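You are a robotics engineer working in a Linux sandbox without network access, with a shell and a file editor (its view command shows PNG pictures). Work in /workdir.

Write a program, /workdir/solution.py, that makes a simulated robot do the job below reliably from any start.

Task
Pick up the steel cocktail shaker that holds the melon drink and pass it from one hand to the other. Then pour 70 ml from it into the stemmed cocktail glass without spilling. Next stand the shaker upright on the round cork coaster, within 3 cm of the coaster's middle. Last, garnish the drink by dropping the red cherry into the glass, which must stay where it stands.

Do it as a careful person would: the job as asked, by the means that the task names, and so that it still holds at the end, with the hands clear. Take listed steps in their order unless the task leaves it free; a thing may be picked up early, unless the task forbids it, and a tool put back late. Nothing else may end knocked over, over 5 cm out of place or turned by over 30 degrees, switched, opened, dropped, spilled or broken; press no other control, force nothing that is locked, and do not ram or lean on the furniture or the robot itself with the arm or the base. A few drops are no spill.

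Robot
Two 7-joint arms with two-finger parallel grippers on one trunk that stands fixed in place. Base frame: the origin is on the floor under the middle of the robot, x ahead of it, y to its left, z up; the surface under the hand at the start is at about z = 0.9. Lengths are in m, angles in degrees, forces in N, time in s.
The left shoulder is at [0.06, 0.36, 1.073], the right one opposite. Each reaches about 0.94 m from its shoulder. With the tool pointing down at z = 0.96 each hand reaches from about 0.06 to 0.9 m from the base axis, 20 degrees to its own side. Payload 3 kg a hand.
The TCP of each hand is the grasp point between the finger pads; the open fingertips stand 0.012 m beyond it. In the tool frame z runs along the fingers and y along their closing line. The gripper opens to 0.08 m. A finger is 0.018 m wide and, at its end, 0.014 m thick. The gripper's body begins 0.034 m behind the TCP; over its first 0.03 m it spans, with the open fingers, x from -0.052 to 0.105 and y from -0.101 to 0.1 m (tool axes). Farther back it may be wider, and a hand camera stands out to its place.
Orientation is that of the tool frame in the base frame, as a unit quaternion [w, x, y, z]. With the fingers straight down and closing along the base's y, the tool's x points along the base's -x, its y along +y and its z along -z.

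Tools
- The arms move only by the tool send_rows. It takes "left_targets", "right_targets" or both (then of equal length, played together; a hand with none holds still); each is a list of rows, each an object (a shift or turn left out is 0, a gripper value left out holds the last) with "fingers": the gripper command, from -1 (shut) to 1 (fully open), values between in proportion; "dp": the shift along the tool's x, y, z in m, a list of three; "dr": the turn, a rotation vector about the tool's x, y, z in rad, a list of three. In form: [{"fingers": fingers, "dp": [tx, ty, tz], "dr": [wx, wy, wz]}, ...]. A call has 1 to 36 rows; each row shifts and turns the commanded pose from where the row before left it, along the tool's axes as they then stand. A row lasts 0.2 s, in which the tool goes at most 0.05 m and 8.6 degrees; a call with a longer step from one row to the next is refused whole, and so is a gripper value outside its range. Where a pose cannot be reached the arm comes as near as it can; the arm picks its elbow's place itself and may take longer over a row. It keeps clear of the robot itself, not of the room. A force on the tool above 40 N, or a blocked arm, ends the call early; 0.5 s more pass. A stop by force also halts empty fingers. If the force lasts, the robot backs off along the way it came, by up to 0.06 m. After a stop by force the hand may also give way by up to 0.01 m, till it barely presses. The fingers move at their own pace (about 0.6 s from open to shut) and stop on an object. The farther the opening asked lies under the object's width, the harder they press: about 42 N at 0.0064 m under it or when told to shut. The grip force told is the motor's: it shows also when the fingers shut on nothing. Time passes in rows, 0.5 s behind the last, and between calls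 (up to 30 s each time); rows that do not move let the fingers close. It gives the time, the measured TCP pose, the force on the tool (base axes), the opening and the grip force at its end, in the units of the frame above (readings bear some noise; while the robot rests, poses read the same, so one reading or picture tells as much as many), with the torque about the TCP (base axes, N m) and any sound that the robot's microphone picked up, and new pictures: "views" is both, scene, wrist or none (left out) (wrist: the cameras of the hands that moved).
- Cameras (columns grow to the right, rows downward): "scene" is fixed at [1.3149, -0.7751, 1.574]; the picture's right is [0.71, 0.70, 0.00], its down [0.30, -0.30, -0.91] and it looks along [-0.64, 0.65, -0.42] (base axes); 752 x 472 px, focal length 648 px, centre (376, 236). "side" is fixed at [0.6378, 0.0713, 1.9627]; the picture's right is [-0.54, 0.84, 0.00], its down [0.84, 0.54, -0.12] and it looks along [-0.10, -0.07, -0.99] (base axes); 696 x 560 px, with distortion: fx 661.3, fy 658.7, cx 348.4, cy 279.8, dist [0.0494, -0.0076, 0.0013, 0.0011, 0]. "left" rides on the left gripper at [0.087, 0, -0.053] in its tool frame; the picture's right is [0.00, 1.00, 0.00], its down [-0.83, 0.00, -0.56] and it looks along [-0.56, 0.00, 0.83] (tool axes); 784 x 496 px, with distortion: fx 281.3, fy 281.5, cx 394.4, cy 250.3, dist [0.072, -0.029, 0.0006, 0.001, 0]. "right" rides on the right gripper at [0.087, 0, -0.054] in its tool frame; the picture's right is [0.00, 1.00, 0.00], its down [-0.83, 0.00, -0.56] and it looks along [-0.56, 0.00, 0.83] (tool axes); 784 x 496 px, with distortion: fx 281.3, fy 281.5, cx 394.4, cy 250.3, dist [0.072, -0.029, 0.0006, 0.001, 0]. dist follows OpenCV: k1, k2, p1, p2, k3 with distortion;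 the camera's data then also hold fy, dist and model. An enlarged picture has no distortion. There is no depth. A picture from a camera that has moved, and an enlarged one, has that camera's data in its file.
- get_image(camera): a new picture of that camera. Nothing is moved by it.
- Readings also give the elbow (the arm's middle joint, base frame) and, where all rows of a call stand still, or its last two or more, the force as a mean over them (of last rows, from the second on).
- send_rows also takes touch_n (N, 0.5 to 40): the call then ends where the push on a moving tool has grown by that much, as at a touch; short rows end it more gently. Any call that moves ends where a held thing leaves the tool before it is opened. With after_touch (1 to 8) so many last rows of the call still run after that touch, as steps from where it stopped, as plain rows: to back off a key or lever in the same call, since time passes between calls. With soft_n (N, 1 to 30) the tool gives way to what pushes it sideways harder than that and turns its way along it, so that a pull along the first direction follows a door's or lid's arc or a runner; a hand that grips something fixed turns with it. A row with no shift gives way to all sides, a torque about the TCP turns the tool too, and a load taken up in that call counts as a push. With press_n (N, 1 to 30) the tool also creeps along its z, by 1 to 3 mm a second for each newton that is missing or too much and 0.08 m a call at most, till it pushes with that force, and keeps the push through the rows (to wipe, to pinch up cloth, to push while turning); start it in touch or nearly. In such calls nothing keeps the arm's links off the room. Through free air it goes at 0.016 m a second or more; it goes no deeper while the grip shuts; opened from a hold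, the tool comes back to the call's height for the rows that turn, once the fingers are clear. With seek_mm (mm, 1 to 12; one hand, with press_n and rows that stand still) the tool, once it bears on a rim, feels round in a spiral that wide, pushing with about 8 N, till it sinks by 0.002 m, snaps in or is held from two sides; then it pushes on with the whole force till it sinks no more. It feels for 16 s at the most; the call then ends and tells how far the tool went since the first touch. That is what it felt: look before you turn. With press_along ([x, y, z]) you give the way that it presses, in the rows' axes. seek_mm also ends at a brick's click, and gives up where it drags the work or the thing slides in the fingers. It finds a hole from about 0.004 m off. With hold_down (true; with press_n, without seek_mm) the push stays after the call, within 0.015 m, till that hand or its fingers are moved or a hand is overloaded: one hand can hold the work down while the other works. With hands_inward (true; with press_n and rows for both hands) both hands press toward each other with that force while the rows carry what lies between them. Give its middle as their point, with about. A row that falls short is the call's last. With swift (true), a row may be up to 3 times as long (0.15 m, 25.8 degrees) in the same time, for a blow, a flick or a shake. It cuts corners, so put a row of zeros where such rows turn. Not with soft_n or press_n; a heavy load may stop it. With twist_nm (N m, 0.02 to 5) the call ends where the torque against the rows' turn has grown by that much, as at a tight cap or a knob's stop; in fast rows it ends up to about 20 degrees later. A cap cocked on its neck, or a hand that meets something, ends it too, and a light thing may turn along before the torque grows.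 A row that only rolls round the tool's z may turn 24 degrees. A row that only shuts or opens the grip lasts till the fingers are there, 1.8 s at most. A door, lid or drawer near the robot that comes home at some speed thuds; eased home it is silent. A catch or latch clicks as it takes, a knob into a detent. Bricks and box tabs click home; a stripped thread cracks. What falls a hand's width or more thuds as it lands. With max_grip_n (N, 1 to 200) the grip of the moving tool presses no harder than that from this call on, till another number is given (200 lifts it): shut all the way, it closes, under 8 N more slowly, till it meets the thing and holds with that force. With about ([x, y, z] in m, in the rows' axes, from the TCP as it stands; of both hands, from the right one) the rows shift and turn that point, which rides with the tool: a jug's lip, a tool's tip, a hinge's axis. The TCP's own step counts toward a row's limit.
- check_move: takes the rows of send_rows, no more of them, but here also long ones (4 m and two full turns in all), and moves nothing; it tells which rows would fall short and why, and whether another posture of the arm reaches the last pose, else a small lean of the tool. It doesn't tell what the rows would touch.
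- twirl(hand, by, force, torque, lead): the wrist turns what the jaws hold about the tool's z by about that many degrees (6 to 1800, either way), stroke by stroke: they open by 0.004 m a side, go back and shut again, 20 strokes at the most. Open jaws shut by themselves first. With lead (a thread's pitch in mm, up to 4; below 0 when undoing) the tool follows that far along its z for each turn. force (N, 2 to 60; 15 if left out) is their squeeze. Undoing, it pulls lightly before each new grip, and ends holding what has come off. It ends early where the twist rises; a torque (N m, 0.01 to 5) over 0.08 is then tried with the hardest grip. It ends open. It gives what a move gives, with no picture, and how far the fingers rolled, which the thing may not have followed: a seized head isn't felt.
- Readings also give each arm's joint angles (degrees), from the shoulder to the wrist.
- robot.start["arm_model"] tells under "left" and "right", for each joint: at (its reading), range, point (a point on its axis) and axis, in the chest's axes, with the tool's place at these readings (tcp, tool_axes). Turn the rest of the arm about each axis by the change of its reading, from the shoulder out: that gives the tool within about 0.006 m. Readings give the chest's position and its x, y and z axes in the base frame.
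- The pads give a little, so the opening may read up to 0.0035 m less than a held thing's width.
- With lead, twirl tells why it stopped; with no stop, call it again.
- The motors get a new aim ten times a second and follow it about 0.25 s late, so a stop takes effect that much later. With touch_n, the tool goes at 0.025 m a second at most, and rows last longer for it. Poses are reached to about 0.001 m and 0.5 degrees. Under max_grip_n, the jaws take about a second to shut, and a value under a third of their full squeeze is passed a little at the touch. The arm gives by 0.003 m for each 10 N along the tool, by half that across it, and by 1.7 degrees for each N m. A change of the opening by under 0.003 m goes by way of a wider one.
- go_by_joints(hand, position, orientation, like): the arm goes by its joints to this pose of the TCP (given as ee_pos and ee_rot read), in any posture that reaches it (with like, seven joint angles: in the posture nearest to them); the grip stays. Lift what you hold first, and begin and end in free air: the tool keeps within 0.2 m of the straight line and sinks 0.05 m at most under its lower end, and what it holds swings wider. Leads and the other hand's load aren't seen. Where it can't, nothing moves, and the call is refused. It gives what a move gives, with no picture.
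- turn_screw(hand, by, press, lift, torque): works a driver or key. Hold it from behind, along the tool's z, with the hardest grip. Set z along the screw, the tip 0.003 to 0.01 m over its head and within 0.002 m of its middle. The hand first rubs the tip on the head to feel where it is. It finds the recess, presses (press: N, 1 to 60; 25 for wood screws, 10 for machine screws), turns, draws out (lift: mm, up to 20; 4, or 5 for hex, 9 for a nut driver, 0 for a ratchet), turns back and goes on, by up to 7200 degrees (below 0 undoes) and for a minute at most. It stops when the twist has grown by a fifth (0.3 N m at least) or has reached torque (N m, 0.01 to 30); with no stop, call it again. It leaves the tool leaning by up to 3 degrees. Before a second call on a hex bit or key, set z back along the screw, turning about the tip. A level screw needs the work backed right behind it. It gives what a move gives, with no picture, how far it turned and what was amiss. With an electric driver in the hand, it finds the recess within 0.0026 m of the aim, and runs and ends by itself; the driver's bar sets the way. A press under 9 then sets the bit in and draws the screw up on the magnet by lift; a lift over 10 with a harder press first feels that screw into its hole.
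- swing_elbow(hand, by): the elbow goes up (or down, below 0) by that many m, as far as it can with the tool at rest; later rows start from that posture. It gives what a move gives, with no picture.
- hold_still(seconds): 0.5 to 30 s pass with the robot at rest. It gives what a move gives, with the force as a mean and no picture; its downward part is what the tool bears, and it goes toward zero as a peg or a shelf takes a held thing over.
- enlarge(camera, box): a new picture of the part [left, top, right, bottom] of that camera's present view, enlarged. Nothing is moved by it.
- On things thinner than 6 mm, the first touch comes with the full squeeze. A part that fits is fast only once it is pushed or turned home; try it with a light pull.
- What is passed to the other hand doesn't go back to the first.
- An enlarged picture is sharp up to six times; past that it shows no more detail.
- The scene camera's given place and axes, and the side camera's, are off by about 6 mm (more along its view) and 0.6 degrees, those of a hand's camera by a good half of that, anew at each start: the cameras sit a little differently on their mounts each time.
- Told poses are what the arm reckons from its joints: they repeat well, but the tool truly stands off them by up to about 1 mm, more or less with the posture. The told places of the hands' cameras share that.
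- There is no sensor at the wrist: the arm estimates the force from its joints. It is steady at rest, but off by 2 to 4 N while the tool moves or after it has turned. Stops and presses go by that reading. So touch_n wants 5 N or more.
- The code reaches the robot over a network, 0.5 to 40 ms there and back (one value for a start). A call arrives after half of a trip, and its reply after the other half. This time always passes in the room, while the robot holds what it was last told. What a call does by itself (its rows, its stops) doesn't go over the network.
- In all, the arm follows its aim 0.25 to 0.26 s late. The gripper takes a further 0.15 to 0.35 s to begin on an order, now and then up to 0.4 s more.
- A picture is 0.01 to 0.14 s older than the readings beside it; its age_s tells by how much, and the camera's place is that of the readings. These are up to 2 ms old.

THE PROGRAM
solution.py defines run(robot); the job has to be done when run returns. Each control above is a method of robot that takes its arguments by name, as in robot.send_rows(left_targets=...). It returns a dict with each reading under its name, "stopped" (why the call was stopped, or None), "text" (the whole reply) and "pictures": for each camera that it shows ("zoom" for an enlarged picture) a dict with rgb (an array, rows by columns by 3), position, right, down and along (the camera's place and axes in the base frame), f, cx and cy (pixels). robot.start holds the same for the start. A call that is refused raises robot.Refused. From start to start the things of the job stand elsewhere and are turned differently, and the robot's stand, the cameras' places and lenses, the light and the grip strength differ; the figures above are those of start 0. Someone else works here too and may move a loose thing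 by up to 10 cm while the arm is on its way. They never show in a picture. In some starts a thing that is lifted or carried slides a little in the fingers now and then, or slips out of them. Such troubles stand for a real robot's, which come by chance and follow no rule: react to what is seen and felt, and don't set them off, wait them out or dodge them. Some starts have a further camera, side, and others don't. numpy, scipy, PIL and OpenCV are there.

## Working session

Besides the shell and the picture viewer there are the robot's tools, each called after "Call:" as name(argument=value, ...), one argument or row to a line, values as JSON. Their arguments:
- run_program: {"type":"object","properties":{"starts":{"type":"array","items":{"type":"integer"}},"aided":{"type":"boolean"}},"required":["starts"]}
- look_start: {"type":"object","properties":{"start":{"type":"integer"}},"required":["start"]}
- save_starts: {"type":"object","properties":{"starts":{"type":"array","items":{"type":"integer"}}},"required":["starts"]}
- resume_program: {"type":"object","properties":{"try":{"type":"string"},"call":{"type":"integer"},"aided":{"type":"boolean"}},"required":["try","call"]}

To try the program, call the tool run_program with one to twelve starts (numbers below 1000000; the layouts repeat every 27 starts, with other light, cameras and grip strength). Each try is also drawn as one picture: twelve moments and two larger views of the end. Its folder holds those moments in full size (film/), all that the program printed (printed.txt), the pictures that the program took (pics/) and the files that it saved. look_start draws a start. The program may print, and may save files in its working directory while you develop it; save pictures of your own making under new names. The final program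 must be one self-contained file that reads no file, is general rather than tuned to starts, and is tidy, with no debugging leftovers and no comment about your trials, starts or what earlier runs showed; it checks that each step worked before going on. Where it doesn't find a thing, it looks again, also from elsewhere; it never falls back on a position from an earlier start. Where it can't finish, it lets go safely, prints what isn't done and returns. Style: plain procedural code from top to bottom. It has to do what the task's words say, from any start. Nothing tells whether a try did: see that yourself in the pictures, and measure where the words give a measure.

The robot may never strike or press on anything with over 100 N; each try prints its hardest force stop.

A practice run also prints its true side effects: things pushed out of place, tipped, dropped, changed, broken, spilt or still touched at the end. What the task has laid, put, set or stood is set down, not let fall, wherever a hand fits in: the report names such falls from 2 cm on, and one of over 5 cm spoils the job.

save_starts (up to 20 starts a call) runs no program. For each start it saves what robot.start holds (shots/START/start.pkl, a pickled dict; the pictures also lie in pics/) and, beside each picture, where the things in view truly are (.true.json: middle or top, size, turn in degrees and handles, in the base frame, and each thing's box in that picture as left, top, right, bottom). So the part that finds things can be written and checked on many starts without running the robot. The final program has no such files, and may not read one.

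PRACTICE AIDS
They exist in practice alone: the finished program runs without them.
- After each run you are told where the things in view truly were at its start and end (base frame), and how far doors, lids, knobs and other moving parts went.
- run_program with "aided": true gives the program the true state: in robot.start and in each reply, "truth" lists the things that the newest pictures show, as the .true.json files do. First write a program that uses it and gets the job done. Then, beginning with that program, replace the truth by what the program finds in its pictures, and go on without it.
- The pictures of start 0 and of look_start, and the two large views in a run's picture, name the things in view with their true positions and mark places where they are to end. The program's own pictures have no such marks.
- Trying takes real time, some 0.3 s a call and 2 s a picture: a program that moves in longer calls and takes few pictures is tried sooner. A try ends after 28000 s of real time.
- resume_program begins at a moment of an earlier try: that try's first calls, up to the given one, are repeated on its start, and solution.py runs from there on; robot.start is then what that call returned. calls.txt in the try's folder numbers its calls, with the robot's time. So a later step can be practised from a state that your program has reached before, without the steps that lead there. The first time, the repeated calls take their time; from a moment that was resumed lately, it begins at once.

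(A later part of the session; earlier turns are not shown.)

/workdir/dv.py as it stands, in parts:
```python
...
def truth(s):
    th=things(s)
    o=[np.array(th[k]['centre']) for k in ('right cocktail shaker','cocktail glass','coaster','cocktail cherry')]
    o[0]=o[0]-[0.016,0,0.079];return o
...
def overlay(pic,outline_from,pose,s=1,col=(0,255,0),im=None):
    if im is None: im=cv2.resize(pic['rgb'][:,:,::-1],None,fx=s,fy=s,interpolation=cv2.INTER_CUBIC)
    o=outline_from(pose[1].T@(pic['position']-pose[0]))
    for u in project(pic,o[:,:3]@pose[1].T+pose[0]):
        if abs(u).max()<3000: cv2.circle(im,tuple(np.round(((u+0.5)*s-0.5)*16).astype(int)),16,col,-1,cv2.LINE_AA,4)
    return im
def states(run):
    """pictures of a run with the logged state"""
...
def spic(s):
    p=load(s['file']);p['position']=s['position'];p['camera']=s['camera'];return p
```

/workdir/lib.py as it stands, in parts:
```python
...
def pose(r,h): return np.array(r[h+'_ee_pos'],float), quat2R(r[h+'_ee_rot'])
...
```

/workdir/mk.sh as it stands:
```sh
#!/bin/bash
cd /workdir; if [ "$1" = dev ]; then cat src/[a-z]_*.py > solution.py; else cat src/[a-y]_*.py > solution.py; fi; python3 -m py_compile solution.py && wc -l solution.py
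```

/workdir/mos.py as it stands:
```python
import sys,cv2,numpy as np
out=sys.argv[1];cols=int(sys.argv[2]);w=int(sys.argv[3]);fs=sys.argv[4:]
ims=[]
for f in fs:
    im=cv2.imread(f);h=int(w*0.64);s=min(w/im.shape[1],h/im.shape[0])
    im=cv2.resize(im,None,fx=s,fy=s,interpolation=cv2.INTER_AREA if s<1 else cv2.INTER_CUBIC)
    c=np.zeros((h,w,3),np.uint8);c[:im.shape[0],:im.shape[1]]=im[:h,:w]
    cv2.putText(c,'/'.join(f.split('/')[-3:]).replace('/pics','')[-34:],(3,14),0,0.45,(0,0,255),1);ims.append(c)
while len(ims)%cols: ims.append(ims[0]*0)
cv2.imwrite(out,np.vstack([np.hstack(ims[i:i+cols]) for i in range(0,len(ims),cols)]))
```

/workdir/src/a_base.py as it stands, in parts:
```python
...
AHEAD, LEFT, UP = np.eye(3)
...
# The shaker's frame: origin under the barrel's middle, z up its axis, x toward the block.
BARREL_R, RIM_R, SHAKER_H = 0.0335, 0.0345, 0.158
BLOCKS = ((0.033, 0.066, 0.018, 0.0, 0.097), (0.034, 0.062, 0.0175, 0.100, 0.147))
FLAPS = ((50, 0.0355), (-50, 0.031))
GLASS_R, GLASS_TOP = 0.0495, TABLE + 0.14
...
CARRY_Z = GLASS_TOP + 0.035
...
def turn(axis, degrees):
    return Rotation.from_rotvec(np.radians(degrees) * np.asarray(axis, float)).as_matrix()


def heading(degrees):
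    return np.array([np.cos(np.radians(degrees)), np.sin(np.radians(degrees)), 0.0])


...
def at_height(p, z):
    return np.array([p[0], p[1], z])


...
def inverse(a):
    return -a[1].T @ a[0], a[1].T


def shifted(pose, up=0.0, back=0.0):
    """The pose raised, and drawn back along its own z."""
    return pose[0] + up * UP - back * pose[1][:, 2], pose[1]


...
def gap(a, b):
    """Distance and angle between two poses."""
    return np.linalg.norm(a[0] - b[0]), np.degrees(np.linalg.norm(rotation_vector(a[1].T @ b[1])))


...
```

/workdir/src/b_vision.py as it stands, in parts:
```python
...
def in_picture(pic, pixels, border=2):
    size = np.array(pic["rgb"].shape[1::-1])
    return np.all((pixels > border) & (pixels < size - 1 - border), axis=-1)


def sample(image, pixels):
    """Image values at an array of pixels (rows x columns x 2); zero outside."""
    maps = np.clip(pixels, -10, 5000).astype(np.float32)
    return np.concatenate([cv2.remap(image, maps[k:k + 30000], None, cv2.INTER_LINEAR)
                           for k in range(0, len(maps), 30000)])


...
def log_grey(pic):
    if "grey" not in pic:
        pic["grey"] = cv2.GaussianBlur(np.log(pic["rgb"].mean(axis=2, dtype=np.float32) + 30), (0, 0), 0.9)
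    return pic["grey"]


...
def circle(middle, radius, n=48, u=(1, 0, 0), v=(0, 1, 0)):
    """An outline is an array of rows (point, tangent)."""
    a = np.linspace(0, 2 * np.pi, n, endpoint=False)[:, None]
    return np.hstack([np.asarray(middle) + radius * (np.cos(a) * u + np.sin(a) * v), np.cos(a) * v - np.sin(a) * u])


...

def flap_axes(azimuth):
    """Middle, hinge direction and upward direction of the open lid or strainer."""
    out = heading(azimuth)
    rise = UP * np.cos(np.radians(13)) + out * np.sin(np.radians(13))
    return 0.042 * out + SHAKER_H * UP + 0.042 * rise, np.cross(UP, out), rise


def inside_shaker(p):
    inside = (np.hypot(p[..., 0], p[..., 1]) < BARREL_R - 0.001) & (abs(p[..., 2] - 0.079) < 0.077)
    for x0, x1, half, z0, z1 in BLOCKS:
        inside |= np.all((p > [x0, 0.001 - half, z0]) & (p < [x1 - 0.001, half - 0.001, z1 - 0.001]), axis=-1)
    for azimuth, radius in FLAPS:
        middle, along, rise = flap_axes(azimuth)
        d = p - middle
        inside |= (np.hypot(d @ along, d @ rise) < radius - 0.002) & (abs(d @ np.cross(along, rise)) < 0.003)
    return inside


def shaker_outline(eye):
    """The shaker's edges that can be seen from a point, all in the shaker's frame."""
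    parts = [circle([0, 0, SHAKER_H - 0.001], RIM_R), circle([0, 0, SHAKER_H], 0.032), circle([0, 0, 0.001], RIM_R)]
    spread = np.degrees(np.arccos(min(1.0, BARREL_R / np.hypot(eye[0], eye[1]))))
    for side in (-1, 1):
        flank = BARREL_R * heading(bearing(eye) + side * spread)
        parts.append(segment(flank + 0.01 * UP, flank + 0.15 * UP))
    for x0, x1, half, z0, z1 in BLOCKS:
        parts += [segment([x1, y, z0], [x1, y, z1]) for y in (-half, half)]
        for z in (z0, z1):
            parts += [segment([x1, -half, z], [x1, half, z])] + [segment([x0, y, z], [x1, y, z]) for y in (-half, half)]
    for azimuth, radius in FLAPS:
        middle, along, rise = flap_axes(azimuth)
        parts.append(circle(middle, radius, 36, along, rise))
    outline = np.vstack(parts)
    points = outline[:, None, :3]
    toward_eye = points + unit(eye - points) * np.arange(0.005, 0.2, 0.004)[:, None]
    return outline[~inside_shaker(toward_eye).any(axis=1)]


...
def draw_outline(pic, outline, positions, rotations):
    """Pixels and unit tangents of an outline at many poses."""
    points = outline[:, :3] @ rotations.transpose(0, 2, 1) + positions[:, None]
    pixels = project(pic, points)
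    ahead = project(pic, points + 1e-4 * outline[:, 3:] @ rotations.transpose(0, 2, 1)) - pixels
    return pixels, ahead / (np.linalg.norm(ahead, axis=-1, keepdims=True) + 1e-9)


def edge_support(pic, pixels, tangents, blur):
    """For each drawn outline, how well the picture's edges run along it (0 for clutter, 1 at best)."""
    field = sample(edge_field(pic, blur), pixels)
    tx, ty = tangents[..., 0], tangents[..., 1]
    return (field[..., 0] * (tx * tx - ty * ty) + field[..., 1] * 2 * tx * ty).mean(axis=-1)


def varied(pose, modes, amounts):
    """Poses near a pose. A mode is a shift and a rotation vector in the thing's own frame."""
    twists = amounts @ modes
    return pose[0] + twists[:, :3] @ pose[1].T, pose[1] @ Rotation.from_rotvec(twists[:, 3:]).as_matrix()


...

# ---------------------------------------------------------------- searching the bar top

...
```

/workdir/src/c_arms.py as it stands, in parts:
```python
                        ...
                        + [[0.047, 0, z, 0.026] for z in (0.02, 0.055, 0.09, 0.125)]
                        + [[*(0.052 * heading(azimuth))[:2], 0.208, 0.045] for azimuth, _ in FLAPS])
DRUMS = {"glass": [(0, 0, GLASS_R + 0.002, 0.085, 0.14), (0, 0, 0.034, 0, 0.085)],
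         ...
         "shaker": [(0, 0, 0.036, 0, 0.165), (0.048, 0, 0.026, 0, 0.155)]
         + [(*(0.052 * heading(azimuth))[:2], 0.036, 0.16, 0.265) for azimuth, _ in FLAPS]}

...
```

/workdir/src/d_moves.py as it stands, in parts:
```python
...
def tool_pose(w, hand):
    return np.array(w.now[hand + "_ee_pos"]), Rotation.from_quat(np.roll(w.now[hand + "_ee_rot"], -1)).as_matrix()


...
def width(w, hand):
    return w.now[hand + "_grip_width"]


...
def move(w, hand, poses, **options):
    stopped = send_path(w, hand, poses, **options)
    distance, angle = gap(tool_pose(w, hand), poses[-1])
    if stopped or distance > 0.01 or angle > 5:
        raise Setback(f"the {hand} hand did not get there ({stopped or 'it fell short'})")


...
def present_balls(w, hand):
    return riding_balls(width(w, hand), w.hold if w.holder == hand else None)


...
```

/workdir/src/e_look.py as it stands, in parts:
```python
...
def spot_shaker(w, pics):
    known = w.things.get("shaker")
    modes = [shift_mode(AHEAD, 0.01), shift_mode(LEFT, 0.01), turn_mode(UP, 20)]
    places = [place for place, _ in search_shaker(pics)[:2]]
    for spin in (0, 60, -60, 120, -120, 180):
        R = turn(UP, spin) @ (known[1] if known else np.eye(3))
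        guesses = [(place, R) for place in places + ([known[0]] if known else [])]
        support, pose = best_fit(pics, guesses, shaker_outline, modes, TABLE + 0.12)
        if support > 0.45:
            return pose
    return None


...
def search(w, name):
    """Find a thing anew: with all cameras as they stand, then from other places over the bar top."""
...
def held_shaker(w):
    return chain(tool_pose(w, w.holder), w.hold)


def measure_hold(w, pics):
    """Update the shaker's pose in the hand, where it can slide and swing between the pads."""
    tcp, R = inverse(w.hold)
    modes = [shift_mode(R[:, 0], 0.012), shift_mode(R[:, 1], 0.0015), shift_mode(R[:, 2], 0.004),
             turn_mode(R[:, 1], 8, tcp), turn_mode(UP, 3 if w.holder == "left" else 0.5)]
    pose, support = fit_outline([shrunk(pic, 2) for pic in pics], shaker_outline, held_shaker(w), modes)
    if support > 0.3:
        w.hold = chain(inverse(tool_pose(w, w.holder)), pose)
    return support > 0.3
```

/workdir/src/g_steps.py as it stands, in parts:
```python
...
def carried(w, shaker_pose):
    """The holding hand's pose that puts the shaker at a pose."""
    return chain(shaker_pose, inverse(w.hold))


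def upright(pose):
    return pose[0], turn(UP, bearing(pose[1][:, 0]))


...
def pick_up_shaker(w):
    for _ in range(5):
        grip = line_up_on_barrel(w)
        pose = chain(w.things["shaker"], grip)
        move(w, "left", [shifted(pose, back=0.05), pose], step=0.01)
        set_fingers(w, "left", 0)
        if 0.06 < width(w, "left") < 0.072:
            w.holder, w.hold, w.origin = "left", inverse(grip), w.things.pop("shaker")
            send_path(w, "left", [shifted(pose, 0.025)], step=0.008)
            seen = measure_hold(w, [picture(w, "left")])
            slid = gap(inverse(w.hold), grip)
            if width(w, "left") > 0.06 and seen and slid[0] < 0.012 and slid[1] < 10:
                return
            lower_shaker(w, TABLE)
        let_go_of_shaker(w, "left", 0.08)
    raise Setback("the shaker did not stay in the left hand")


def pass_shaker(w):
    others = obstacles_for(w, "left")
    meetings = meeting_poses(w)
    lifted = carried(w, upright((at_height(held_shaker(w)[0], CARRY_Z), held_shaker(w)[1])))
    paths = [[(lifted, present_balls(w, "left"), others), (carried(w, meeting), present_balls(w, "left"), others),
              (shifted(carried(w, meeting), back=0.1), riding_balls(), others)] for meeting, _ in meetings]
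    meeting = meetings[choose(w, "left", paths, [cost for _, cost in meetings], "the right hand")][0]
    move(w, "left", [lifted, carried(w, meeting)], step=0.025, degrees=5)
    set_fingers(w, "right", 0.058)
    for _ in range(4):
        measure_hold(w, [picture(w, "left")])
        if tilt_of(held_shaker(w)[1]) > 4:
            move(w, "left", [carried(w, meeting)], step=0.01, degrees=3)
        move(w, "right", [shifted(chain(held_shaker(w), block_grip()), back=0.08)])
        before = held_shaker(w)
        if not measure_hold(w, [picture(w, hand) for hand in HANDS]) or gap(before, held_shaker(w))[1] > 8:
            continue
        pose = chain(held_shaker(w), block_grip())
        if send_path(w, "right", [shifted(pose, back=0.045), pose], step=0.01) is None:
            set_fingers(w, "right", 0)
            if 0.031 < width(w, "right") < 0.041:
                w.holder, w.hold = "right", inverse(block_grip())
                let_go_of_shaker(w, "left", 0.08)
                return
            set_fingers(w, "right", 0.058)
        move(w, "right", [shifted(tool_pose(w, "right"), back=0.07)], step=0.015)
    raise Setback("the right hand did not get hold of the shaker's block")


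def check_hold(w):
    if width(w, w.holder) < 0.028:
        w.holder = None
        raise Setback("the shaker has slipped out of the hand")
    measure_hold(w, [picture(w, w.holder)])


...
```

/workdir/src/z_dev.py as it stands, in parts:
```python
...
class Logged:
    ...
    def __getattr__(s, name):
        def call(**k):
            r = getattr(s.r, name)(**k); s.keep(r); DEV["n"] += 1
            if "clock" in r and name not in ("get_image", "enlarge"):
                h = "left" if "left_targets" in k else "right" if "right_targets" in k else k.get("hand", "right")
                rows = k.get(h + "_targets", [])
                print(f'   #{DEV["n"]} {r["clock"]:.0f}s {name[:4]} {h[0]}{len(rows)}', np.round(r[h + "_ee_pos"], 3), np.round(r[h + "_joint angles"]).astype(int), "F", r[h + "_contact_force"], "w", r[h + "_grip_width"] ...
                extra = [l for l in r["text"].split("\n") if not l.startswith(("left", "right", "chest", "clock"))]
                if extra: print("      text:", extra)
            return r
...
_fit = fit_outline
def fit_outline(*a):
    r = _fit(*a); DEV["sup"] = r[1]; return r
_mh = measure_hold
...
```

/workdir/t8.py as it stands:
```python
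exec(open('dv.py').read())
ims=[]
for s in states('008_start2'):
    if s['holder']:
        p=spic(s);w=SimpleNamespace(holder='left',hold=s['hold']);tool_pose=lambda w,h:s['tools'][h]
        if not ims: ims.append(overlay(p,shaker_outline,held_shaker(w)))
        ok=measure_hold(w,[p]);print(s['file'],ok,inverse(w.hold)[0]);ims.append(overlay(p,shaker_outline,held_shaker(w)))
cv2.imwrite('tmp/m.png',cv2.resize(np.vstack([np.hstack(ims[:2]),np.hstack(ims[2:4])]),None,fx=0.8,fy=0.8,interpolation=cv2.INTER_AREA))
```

View /workdir/tmp/m.png

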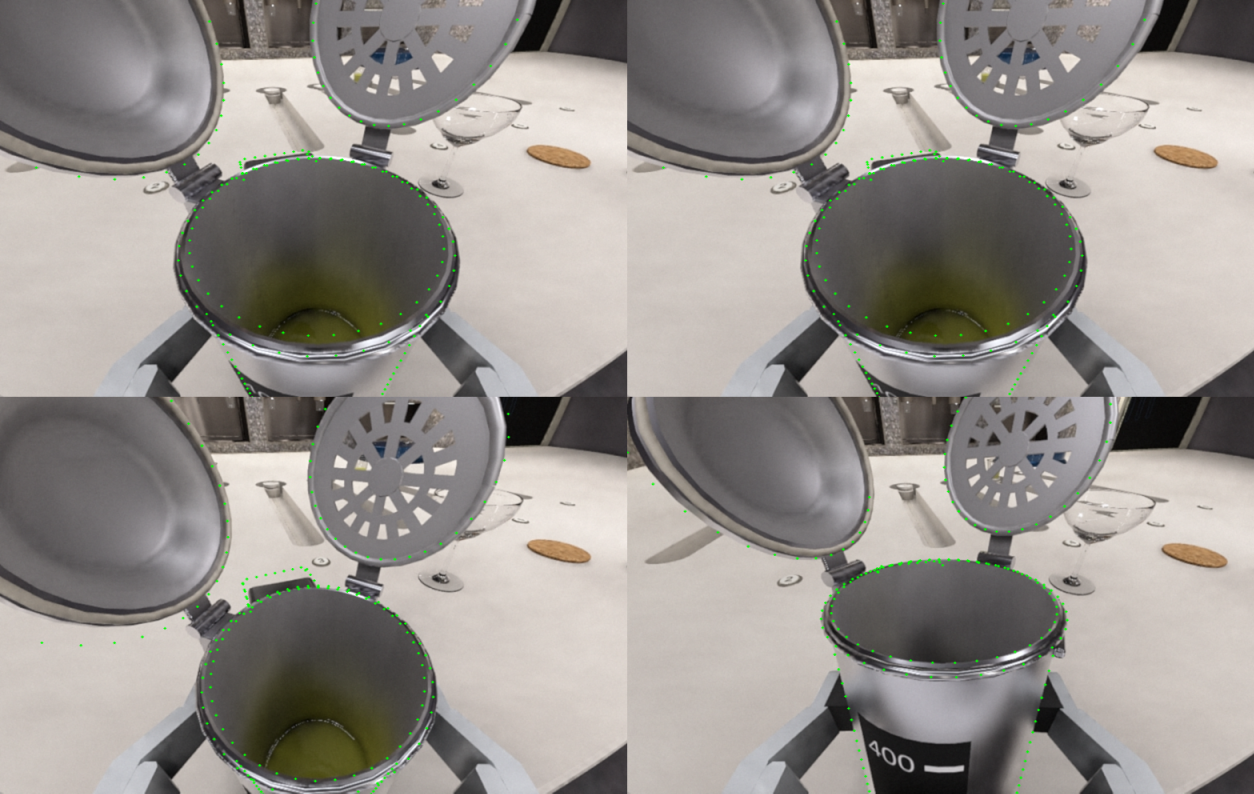

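```bash
cd /workdir; cat > t9.py <<'E'
exec(open('dv.py').read())
from scipy.optimize import minimize
S=states('008_start2');data=[]
for s in S[4:]:
    t=s['truth']['right cocktail shaker']
    if not t.get('tilt'):
        R=turn(UP,t['yaw']+90);data.append((spic(s),(np.array(t['centre'])-R@[0.016,0,0.079],R)))
print(len(data))
def sup(o,sel):
    return np.mean([edge_support(p,*[a[:,in_picture(p,draw_outline(p,o,P[0][None],P[1][None])[0][0])] for a in draw_outline(p,o,P[0][None],P[1][None])],0.7)[0] for p,P in sel])
def strength(o,p,P):
    px,tg=draw_outline(p,o,P[0][None],P[1][None]);k=in_picture(p,px[0]);n=tg@[[0,1],[-1,0]]
    return np.sqrt(abs(sample(log_grey(p),px+n)-sample(log_grey(p),px-n))[0][k]).mean() if k.any() else 0
rs=np.arange(0.029,0.039,0.0005);zs=np.arange(0.150,0.164,0.001)
print('    ',(rs*1000))
for z in zs: print(f'{z:.3f}',np.array([np.mean([strength(circle([0,0,z],r,200),p,P) for p,P in data]) for r in rs]).round(2))
p,P=data[2];im=cv2.resize(p['rgb'][150:470,190:610,::-1],None,fx=2.5,fy=2.5,interpolation=cv2.INTER_CUBIC);cv2.imwrite('tmp/m.png',im)
for az,rad in FLAPS:
    def f(x):
        out=heading(az+x[4]*500);rise=UP*np.cos(x[3]*10)+out*np.sin(x[3]*10)
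        return -np.mean([strength(circle(x[0]*out+x[1]*UP,x[2],100,np.cross(UP,out),rise),p,P) for p,P in data])
    m=flap_axes(az)[0];x0=np.array([np.hypot(*m[:2]),m[2],rad,0.0227,0]);rng=np.random.default_rng(0)
    rs_=sorted([minimize(f,x0+rng.normal(0,0.002,5),method='Nelder-Mead',options=dict(maxfev=250)) for _ in range(6)],key=lambda r:r.fun)
    print(az,x0,f(x0),[(r.x,round(r.fun,3)) for r in rs_[:3]])
E
python3 t9.py
```

```text
11
     [29.  29.5 30.  30.5 31.  31.5 32.  32.5 33.  33.5 34.  34.5 35.  35.5 36.  36.5 37.  37.5 38.  38.5]
0.150 [0.18 0.19 0.2  0.2  0.2  0.2  0.19 0.18 0.17 0.17 0.17 0.17 0.18 0.18 0.19 0.19 0.18 0.17 0.17 0.16]
0.151 [0.19 0.19 0.19 0.2  0.2  0.21 0.2  0.2  0.18 0.17 0.17 0.17 0.18 0.19 0.2  0.2  0.2  0.19 0.18 0.17]
0.152 [0.21 0.2  0.19 0.19 0.2  0.21 0.21 0.21 0.2  0.19 0.19 0.19 0.19 0.2  0.21 0.21 0.21 0.2  0.19 0.18]
0.153 [0.23 0.23 0.22 0.21 0.2  0.21 0.22 0.22 0.22 0.22 0.21 0.21 0.21 0.22 0.22 0.22 0.22 0.21 0.21 0.2 ]
0.154 [0.21 0.23 0.23 0.23 0.22 0.21 0.22 0.24 0.25 0.25 0.24 0.25 0.24 0.24 0.23 0.23 0.24 0.23 0.23 0.22]
0.155 [0.18 0.2  0.22 0.22 0.22 0.22 0.23 0.24 0.28 0.3  0.3  0.29 0.28 0.27 0.26 0.26 0.27 0.27 0.26 0.25]
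0.156 [0.15 0.17 0.2  0.21 0.22 0.23 0.22 0.23 0.27 0.33 0.37 0.39 0.38 0.37 0.35 0.33 0.31 0.3  0.29 0.27]
0.157 [0.13 0.16 0.18 0.2  0.23 0.26 0.28 0.3  0.33 0.36 0.42 0.48 0.49 0.46 0.41 0.36 0.32 0.27 0.24 0.21]
0.158 [0.13 0.15 0.18 0.23 0.28 0.33 0.37 0.39 0.38 0.39 0.42 0.45 0.44 0.41 0.37 0.33 0.29 0.25 0.22 0.19]
0.159 [0.18 0.2  0.22 0.24 0.27 0.31 0.35 0.38 0.4  0.4  0.39 0.38 0.36 0.34 0.31 0.28 0.26 0.24 0.22 0.21]
0.160 [0.21 0.23 0.24 0.25 0.25 0.26 0.29 0.32 0.33 0.33 0.34 0.33 0.33 0.3  0.28 0.27 0.26 0.25 0.23 0.21]
0.161 [0.22 0.21 0.21 0.21 0.22 0.24 0.26 0.28 0.3  0.3  0.3  0.29 0.27 0.26 0.25 0.25 0.25 0.25 0.24 0.23]
0.162 [0.2  0.2  0.21 0.22 0.22 0.22 0.22 0.23 0.25 0.27 0.27 0.27 0.26 0.25 0.24 0.24 0.24 0.24 0.24 0.24]
0.163 [0.19 0.2  0.21 0.21 0.21 0.21 0.21 0.2  0.2  0.22 0.24 0.25 0.26 0.26 0.25 0.23 0.23 0.23 0.23 0.23]
0.164 [0.2  0.2  0.2  0.2  0.19 0.19 0.18 0.18 0.18 0.2  0.22 0.24 0.25 0.26 0.25 0.24 0.22 0.22 0.22 0.22]
50 [0.0514 0.1989 0.0355 0.0227 0.    ] -0.36112836 [(array([ 0.0553,  0.1985,  0.0355,  0.0204, -0.0025]), np.float64(-0.445)), (array([0.0528, 0.2009, 0.0346, 0.0231, 0.0022]), np.float64(-0.44)), (array([0.0534, 0.2007, 0.0349, 0.0234, 0.0018]), np.float64(-0.439))]
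-50 [0.0514 0.1989 0.031  0.0227 0.    ] -0.34309945 [(array([0.0475, 0.1992, 0.0311, 0.0222, 0.0005]), np.float64(-0.463)), (array([ 0.0439,  0.1997,  0.0307,  0.0176, -0.0026]), np.float64(-0.457)), (array([ 0.0462,  0.1995,  0.0309,  0.0245, -0.0012]), np.float64(-0.45))]
```

View /workdir/tmp/m.png

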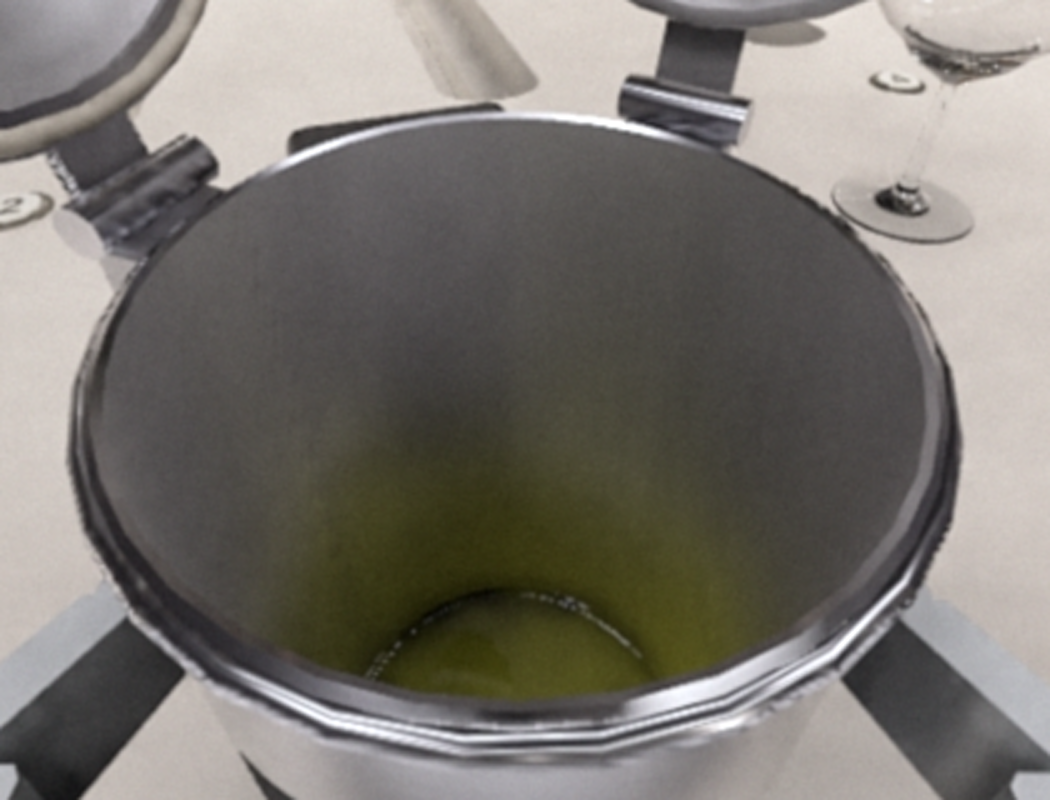

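```bash
cd /workdir; python3 - <<'E'
s=open('src/a_base.py').read()
s=s.replace("0.0335, 0.0345, 0.158","0.0335, 0.035, 0.158").replace("FLAPS = ((50, 0.0355), (-50, 0.031))","FLAPS = ((50, 0.0535, 0.035), (-50, 0.047, 0.031))")
open('src/a_base.py','w').write(s)
s=open('src/b_vision.py').read()
s=s.replace('''def flap_axes(azimuth):''','''def flap_axes(azimuth, reach):''').replace("return 0.042 * out + SHAKER_H * UP + 0.042 * rise,","return reach * out + 0.2 * UP,")
s=s.replace("for azimuth, radius in FLAPS","for azimuth, reach, radius in FLAPS").replace("flap_axes(azimuth)","flap_axes(azimuth, reach)")
s=s.replace("circle([0, 0, SHAKER_H], 0.032), circle([0, 0, 0.001], RIM_R)","circle([0, 0, SHAKER_H], 0.0325), circle([0, 0, 0.001], 0.0345)")
a=s.index('def fit_outline');b=s.index('# ---------------------------------------------------------------- searching')
s=s[:a]+'''def outlines_at(pics, outline_from, pose, modes, amounts):
    positions, rotations = varied(pose, modes, amounts[None])
    return [outline_from(rotations[0].T @ (pic["position"] - positions[0])) for pic in pics]


def rough_fit(pics, outline_from, pose, modes, seed):
    """The amounts of the modes that lay the outline near edges, by a shrinking random search."""
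    rng = np.random.default_rng(seed)
    best, spread = np.zeros(len(modes)), np.eye(len(modes))
    for blur, count in ((6, 3000), (4, 1000), (4, 600), (2.5, 500), (2.5, 400), (1.5, 400)):
        trials = np.vstack([best, rng.multivariate_normal(best, spread, count)])
        score = -0.002 * (trials ** 2).sum(axis=1)
        for pic, outline in zip(pics, outlines_at(pics, outline_from, pose, modes, best)):
            score += edge_support(pic, *draw_outline(pic, outline[::2], *varied(pose, modes, trials)), blur) / len(pics)
        elite = trials[np.argsort(-score)[:count // 40]]
        best, spread = elite[0], np.cov(elite.T) + 0.03 * spread
    return best


def fine_fit(pics, outline_from, pose, modes, best):
    """Settle the outline on the nearest edges by least squares. Returns the pose and its support."""
    n = len(modes)
    for reach in (6, 5, 4, 3, 3, 3):
        offsets = np.arange(-reach, reach + 0.01, 0.25)
        nudged = varied(pose, modes, best + np.vstack([np.zeros(n), 1e-3 * np.eye(n)]))
        rows, misses, strengths = [], [], []
        for pic, outline in zip(pics, outlines_at(pics, outline_from, pose, modes, best)):
            pixels, tangents = draw_outline(pic, outline, *nudged)
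            seen = in_picture(pic, pixels[0], reach + 2)
            if seen.mean() < 0.15:
                return pose, 0.0
            pixels, normals = pixels[:, seen], tangents[0, seen] @ [[0, 1], [-1, 0]]
            line = pixels[0][:, None] + offsets[:, None] * normals[:, None]
            slope = abs(sample(log_grey(pic), line + normals[:, None]) - sample(log_grey(pic), line - normals[:, None]))
            peak = np.argmax(slope * np.exp(-0.5 * (offsets / reach) ** 2), axis=1)
            strengths.append(slope[np.arange(len(peak)), peak] * (abs(offsets[peak]) < reach))
            misses.append(offsets[peak])
            rows.append(((pixels[1:] - pixels[0]) * normals).sum(axis=2).T / 1e-3)
        rows, misses, strengths = np.vstack(rows), np.concatenate(misses), np.concatenate(strengths)
        step = np.zeros(n)
        for _ in range(4):
            weights = 0.1 * strengths / (strengths + 0.05) / (1 + ((misses - rows @ step) / (reach / 2)) ** 2)
            step = np.linalg.solve(rows.T @ (weights[:, None] * rows) + np.eye(n), rows.T @ (weights * misses) - best)
        best = best + step
    positions, rotations = varied(pose, modes, best[None])
    support = []
    for pic, outline in zip(pics, outlines_at(pics, outline_from, pose, modes, best)):
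        pixels, tangents = draw_outline(pic, outline, positions, rotations)
        seen = in_picture(pic, pixels[0])
        support.append(edge_support(pic, pixels[:, seen], tangents[:, seen], 1.5)[0] if seen.any() else 0.0)
    return (positions[0], rotations[0]), float(np.mean(support))


def fit_outline(pics, outline_from, pose, modes, searches=1):
    """Fit a thing's pose to the pictures. The modes tell how far it is likely to be from the given pose.

    Returns the pose and its support: roughly the share of the outline that lies on edges.
    """
    modes = np.array(modes)
    starts = [np.zeros(len(modes))] + [rough_fit(pics, outline_from, pose, modes, seed) for seed in range(searches)]
    return max((fine_fit(pics, outline_from, pose, modes, start) for start in starts), key=lambda fit: fit[1])


'''+s[b:]
open('src/b_vision.py','w').write(s)
s=open('src/c_arms.py').read()
s=s.replace("[*(0.052 * heading(azimuth))[:2], 0.208, 0.045] for azimuth, _ in FLAPS","[*(reach * heading(azimuth))[:2], 0.208, 0.045] for azimuth, reach, _ in FLAPS")
s=s.replace("(*(0.052 * heading(azimuth))[:2], 0.036, 0.16, 0.265) for azimuth, _ in FLAPS","(*(reach * heading(azimuth))[:2], radius, 0.16, 0.265) for azimuth, reach, radius in FLAPS")
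open('src/c_arms.py','w').write(s)
s=open('src/e_look.py').read()
s=s.replace("held_shaker(w), modes)","held_shaker(w), modes, searches=4)").replace("support > 0.3","support > 0.4")
open('src/e_look.py','w').write(s)
s=open('src/g_steps.py').read()
s=s.replace('''            slid = gap(inverse(w.hold), grip)
            if width(w, "left") > 0.06 and seen and slid[0] < 0.012 and slid[1] < 10:
''','''            if width(w, "left") > 0.06 and seen and inverse(w.hold)[0][2] < 0.136:
''')
s=s.replace('''    lifted = carried(w, upright((at_height(held_shaker(w)[0], CARRY_Z), held_shaker(w)[1])))
    paths = [[(lifted, present_balls(w, "left"), others), (carried''','''    move(w, "left", [shifted(tool_pose(w, "left"), CARRY_Z - held_shaker(w)[0][2])], step=0.025)
    check_hold(w)
    paths = [[(carried''').replace('move(w, "left", [lifted, carried(w, meeting)]','move(w, "left", [carried(w, meeting)]')
open('src/g_steps.py','w').write(s)
s=open('src/z_dev.py').read()
s=s.replace('''def fit_outline(*a):
    r = _fit(*a)''','''def fit_outline(*a, **k):
    r = _fit(*a, **k)''').replace('''                if extra: print("      text:", extra)''','''                if extra and not r["stopped"]: print("      text:", extra)''')
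open('src/z_dev.py','w').write(s)
E
sed -i 's/print(s\[.file.\],ok,inverse(w.hold)\[0\])/print(s["file"],ok,inverse(w.hold)[0],tilt_of(held_shaker(w)[1]),s["truth"]["right cocktail shaker"].get("tilt"),held_shaker(w)[0]+held_shaker(w)[1]@[0.016,0,0.079]-s["truth"]["right cocktail shaker"]["centre"])/' t8.py; python3 t8.py; ./mk.sh dev
```

```text
runs/008_start2/pics/012_left.png True [-0.0011  0.0003  0.1075] 0.2455065439408819 0 [0.0006 0.0002 0.0001]
runs/008_start2/pics/027_left.png True [-0.0015  0.0004  0.1251] 1.5177023612228493 1 [ 0.0035 -0.0008  0.0001]
runs/008_start2/pics/040_left.png True [-0.0027  0.0009  0.1079] 10.430413659525556 11 [ 0.0001  0.0006 -0.0001]
runs/008_start2/pics/055_left.png True [-0.0004 -0.      0.1308] 1.9700471286214922 3 [0.0009 0.0008 0.0005]
runs/008_start2/pics/069_left.png True [-0.0017  0.0005  0.1288] 1.1386985352350631 1 [ 0.0028  0.     -0.0005]
1288 solution.py
```

Call:
run_program(
  starts=[2],
  aided=true,
)

```text
start 2: the program crashed; ended at 69 s after 46 calls; force stops 0; side effects: shaker right is still touched; picture: runs/009_start2/film.png
truly, at the start (base frame, m): right cocktail shaker middle [0.652, 0.413, 0.979], turned -90.0 degrees; cocktail glass middle [0.84, 0.114, 0.97], turned -100.0 degrees; coaster middle [0.853, -0.189, 0.903], turned -111.0 degrees; cocktail cherry middle [0.763, 0.317, 0.91], turned 48.0 degrees; right cocktail shaker strainer middle [0.667, 0.376, 1.105], turned to 102.0 degrees (shut 0.0, open 104.0); right cocktail shaker lid middle [0.673, 0.457, 1.099], turned to 102.1 degrees (shut 0.0, open 104.0)
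truly, at the end (base frame, m): right cocktail shaker middle [0.504, -0.015, 1.153], turned -165.0 degrees; cocktail glass middle [0.84, 0.114, 0.97], turned -100.0 degrees; coaster middle [0.853, -0.189, 0.903], turned -111.0 degrees; cocktail cherry middle [0.763, 0.317, 0.91], turned 48.0 degrees; right cocktail shaker lid middle [0.553, -0.026, 1.272], turned to 103.4 degrees (shut 0.0, open 104.0); right cocktail shaker strainer middle [0.472, -0.04, 1.279], turned to 102.0 degrees (shut 0.0, open 104.0); lime wedge middle [0.76, -0.263, 0.909], turned -90.0 degrees
truly, parts that move: right cocktail shaker strainer turns from 0 (shut) to 104 (open) degrees: 102 at the start, 101.9 to 102.1 on the way, 102 at the end; right cocktail shaker lid turns from 0 (shut) to 104 (open) degrees: 102.1 at the start, 102.1 to 103.4 on the way, 103.4 at the end; third lane button slides from 0 (shut) to 3 (open) mm: -0 at the start, -0 to -0 on the way, -0 at the end; second lane button slides from 0 (shut) to 3 (open) mm: -0 at the start, -0 to -0 on the way, -0 at the end
21  0.0003  0.1107] pitch -4.2 mid [ 0.5044 -0.0154  1.154 ] tilt 0.3 yaw -165.1 {'centre': [0.504, -0.015, 1.154], 'yaw': -165.0, 'tilt': 1, 'foot_top_z': [1.074, 1.233]}
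   #32 52s send r1 [ 0.532 -0.121  1.162] [  8   2  -5 123  80  97  53] F [-1.3, 2.3, 2.2] w 0.0581 0.0  
  HOLD #34 ['left', 'right'] sup 0.69 tcp [-0.0015 -0.0002  0.1102] pitch -4.8 mid [ 0.5049 -0.0142  1.1544] tilt 0.8 yaw -165.0 {'centre': [0.504, -0.015, 1.154], 'yaw': -165.0, 'tilt': 1, 'foot_top_z': [1.074, 1.233]}
   #35 56s send r9 [ 0.513 -0.044  1.156] [ 13   2   0 125  86  90  53] F [-1.3, 2.1, 2.6] w 0.0581 0.0  
   #36 58s send r1 [ 0.513 -0.043  1.156] [ 13   2   0 125  86  90  53] F [-3.9, 1.5, 2.5] w 0.0422 24.6  
   #37 59s send r1 [ 0.513 -0.044  1.156] [ 13   2   0 125  86  90  53] F [-1.5, 2.3, 2.2] w 0.0581 0.0  
   #38 60s send r5 [ 0.531 -0.111  1.16 ] [  8   3  -4 123  81  97  53] F [-0.7, 2.1, 2.4] w 0.0581 0.0  
  HOLD #39 ['left'] sup 0.77 tcp [-0.0023  0.0005  0.1107] pitch -4.3 mid [ 0.504  -0.0158  1.1537] tilt 0.2 yaw -165.2 {'centre': [0.504, -0.016, 1.153], 'yaw': -165.0, 'tilt': 0, 'foot_top_z': [1.074, 1.233]}
   #40 62s send r1 [ 0.532 -0.122  1.162] [  8   2  -5 123  80  97  53] F [-1.1, 1.6, 2.9] w 0.0581 0.1  
  HOLD #42 ['left', 'right'] sup 0.69 tcp [-0.0016 -0.0003  0.1102] pitch -4.7 mid [ 0.5048 -0.0144  1.1538] tilt 0.7 yaw -165.0 {'centre': [0.504, -0.016, 1.153], 'yaw': -165.0, 'tilt': 0, 'foot_top_z': [1.074, 1.233]}
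   #43 65s send r9 [ 0.512 -0.044  1.157] [ 13   2   0 125  86  89  53] F [-2.2, 2.2, 1.7] w 0.0581 0.1  
   #44 67s send r1 [ 0.512 -0.043  1.157] [ 13   2   0 125  86  89  53] F [-2.6, 1.2, 2.6] w 0.0422 25.1  
   #45 68s send r1 [ 0.512 -0.044  1.157] [ 13   2   0 125  86  89  53] F [-2.0, 1.7, 2.2] w 0.0581 0.0  
   #46 69s send r5 [ 0.531 -0.111  1.161] [  8   3  -4 123  81  97  53] F [-1.8, 2.1, 2.1] w 0.0581 0.0  
Traceback (most recent call last):
  File "solution.py", line 1288, in run
    _run(Logged(robot))
    ~~~~^^^^^^^^^^^^^^^
  File "solution.py", line 1226, in run
    pass_shaker(w)
    ~~~~~~~~~~~^^^
  File "solution.py", line 1023, in pass_shaker
    raise Setback("the right hand did not get hold of the shaker's block")
<run_path>.Setback: the right hand did not get hold of the shaker's block
```

```bash
cd /workdir; cut -c1-200 runs/009_start2/printed.txt | head -36; ls runs/009_start2/pics | grep png | tr '\n' ' '; R=runs/009_start2/pics; python3 mos.py tmp/m.png 2 640 $(ls $R/*_right.png | tail -1) $(ls runs/009_start2/film/* | tail -1)
```

```text
  SPOT #0 shaker ['scene', 'right', 'left', 'side'] shift 0.0 [0.6536 0.4136 0.9   ] -0.4 ERR [1.6 0.6]
  SPOT #0 glass ['scene', 'right', 'left', 'side'] shift 0.0 [0.8418 0.1159 1.04  ] 0.0 ERR [1.8 1.9]
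  SPOT #0 coaster ['scene', 'right', 'left', 'side'] shift 0.0 [ 0.849 -0.186  0.906] 0.0 ERR [-4.  3.]
  SPOT #0 cherry ['scene', 'right', 'left', 'side'] shift 0.0 [0.7615 0.3178 0.91  ] 0.0 ERR [-1.5  0.8]
   #1 7s send r18 [ 0.5   -0.299  1.28 ] [ -2  -8 -18 119  72 115  64] F [-1.1, 1.9, 2.4] w 0.0799 0.1  
  PLAN right its waiting place: 1.00 az 100 pitch 4
   #2 13s send l26 [0.542 0.449 1.134] [ -5 -25 -16 154 122  47  36] F [-2.7, -1.2, -3.4] w 0.0799 0.1  
  PLAN left the shaker: 1.00 az -20 pitch 3
  SPOT #3 shaker ['left'] shift 0.0017 [0.6521 0.413  0.9   ] 0.3 ERR [ 0.1 -0. ]
  SPOT #3 glass ['left'] shift 0.0031 [0.8406 0.113  1.04  ] 0.0 ERR [ 0.6 -1. ]
   #4 16s send l4 [0.568 0.437 1.012] [ -3  -4 -17 153 134  64  21] F [-2.7, -0.5, -4.0] w 0.0799 0.0  
  SPOT #5 shaker ['left'] shift 0.0005 [0.6525 0.4127 0.9   ] 0.0 ERR [ 0.5 -0.3]
   #6 19s send l8 [0.634 0.414 1.008] [  0   5 -14 143 140  62  21] F [-1.6, 1.1, -4.8] w 0.0799 0.2  
   #7 21s send l1 [0.634 0.414 1.008] [  0   5 -14 143 141  61  21] F [-1.3, 0.3, -4.5] w 0.0673 25.4  
   #8 22s send l4 [0.635 0.414 1.033] [  0   2 -14 142 139  58  23] F [-1.0, 0.9, -9.9] w 0.0673 24.4  
  HOLD #9 ['left'] sup 0.74 tcp [-0.0017  0.0005  0.1086] pitch 1.3 mid [0.6522 0.4137 1.0031] tilt 1.7 yaw -90.2 {'centre': [0.652, 0.413, 1.003], 'yaw': -91.0, 'tilt': 2, 'foot_top_z': [0.922, 1.084
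   #10 24s send l7 [0.635 0.414 1.184] [  1 -14 -11 136 129  39  39] F [-1.6, 1.2, -9.4] w 0.067 23.5  
  HOLD #11 ['left'] sup 0.77 tcp [-0.0016  0.0007  0.1097] pitch -0.0 mid [0.651  0.4133 1.1521] tilt 3.0 yaw -92.6 {'centre': [0.651, 0.413, 1.152], 'yaw': -93.0, 'tilt': 3, 'foot_top_z': [1.07, 1.23
  PLAN left the right hand: 1.00 az -92 pitch -0
   #12 29s send l18 [0.5   0.001 1.184] [ 20  -6   1 132 101  75  52] F [-2.1, 2.5, -7.7] w 0.0662 21.9  
   #13 30s send r1 [ 0.5   -0.3    1.279] [ -2  -8 -18 119  72 115  64] F [-0.2, 2.6, 2.0] w 0.0581 0.0  
  HOLD #14 ['left'] sup 0.72 tcp [-0.002   0.0004  0.1105] pitch -3.8 mid [ 0.504  -0.0138  1.1518] tilt 3.8 yaw -167.8 {'centre': [0.504, -0.014, 1.151], 'yaw': -169.0, 'tilt': 4, 'foot_top_z': [1.06
   #15 33s send r7 [ 0.528 -0.122  1.153] [  9   2  -6 127  84  97  50] F [-1.9, 1.6, 2.5] w 0.0581 0.0  
  HOLD #17 ['left', 'right'] sup 0.67 tcp [-0.0016 -0.      0.1106] pitch -4.4 mid [ 0.5038 -0.0131  1.1517] tilt 4.5 yaw -168.0 {'centre': [0.503, -0.014, 1.151], 'yaw': -169.0, 'tilt': 4, 'foot_top_
   #18 37s send r9 [ 0.51  -0.042  1.152] [ 14   1  -1 128  91  89  50] F [-0.7, 2.5, 2.4] w 0.0581 0.0  
   #19 38s send r1 [ 0.51  -0.043  1.152] [ 14   1  -1 128  91  89  50] F [-1.8, 2.0, 2.3] w 0.0422 25.0  
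   #20 39s send r1 [ 0.51  -0.043  1.152] [ 14   1  -1 128  91  89  50] F [-1.3, 2.2, 2.5] w 0.0581 0.0  
   #21 41s send r5 [ 0.524 -0.11   1.152] [  9   2  -5 128  86  96  49] F [-1.9, 3.1, 1.8] w 0.0581 0.0  
  HOLD #22 ['left'] sup 0.77 tcp [-0.0021  0.0003  0.1108] pitch -4.2 mid [ 0.5036 -0.0136  1.1514] tilt 4.2 yaw -168.6 {'centre': [0.503, -0.014, 1.151], 'yaw': -169.0, 'tilt': 4, 'foot_top_z': [1.06
   #23 42s send l2 [0.5   0.002 1.186] [ 21  -7   1 135 108  74  49] F [-1.2, 2.2, -7.9] w 0.0662 22.1  
   #24 43s send r1 [ 0.534 -0.122  1.162] [  8   3  -6 122  80  98  53] F [0.2, 2.2, 2.0] w 0.0581 0.0  
  HOLD #26 ['left', 'right'] sup 0.68 tcp [-0.0017 -0.0001  0.1102] pitch -4.6 mid [ 0.5048 -0.0147  1.1543] tilt 0.7 yaw -165.0 {'centre': [0.504, -0.016, 1.154], 'yaw': -165.0, 'tilt': 1, 'foot_top_
   #27 47s send r9 [ 0.513 -0.043  1.157] [ 14   2   0 125  86  90  53] F [-1.3, 1.6, 2.6] w 0.0581 0.0  
   #28 48s send r1 [ 0.512 -0.043  1.157] [ 14   2   0 125  86  90  53] F [-2.3, 1.7, 3.0] w 0.0422 25.1  
   #29 50s send r1 [ 0.512 -0.043  1.157] [ 14   2   0 125  86  90  53] F [-1.3, 1.8, 2.6] w 0.0581 0.1  
   #30 51s send r5 [ 0.53  -0.111  1.162] [  9   3  -5 123  81  97  53] F [-1.7, 1.5, 1.2] w 0.0581 0.1  
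000_left.png 000_right.png 000_scene.png 000_side.png 005_left.png 007_left.png 012_left.png 015_left.png 019_left.png 021_left.png 022_right.png 028_left.png 032_left.png 033_right.png 039_left.png 041_left.png 042_right.png 048_left.png 051_left.png 052_right.png 
```

View /workdir/tmp/m.png

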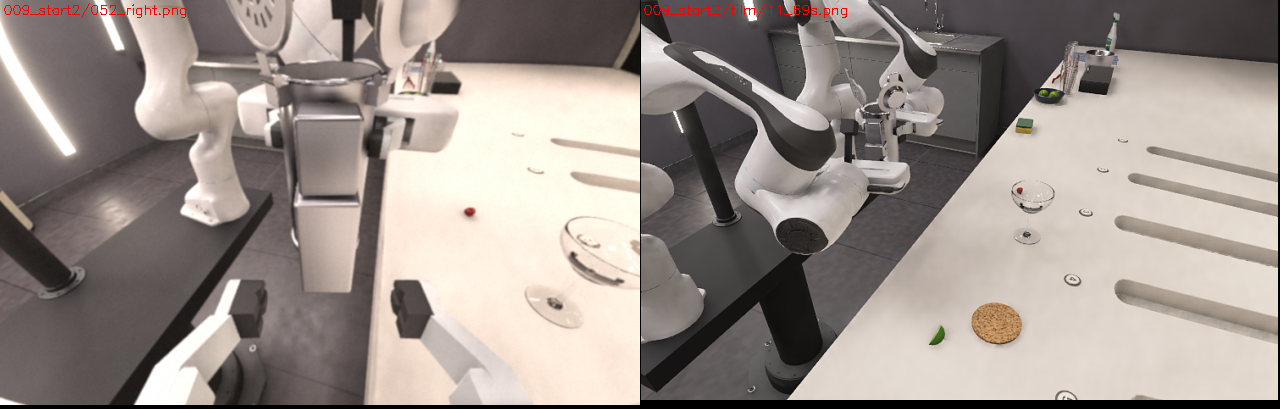

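```bash
cd /workdir; cat > t10.py <<'E'
exec(open('dv.py').read())
S=[s for s in states('009_start2') if s['camera']=='right' and s['holder']]
s=S[-1];p=spic(s);t=s['truth']['right cocktail shaker'];R=turn(UP,t['yaw']+90);P=(np.array(t['centre'])-R@[0.016,0,0.079],R)
a=overlay(p,shaker_outline,P,3)[0:1150,850:1500]
BLOCKS=((0.033,0.066,0.021,0.0,0.097),(0.034,0.062,0.018,0.100,0.147))
b=overlay(p,shaker_outline,P,3)[0:1150,850:1500]
cv2.imwrite('tmp/m.png',cv2.resize(np.hstack([a,b]),None,fx=0.75,fy=0.75,interpolation=cv2.INTER_AREA))
E
python3 t10.py
```

```text
(no output)
```

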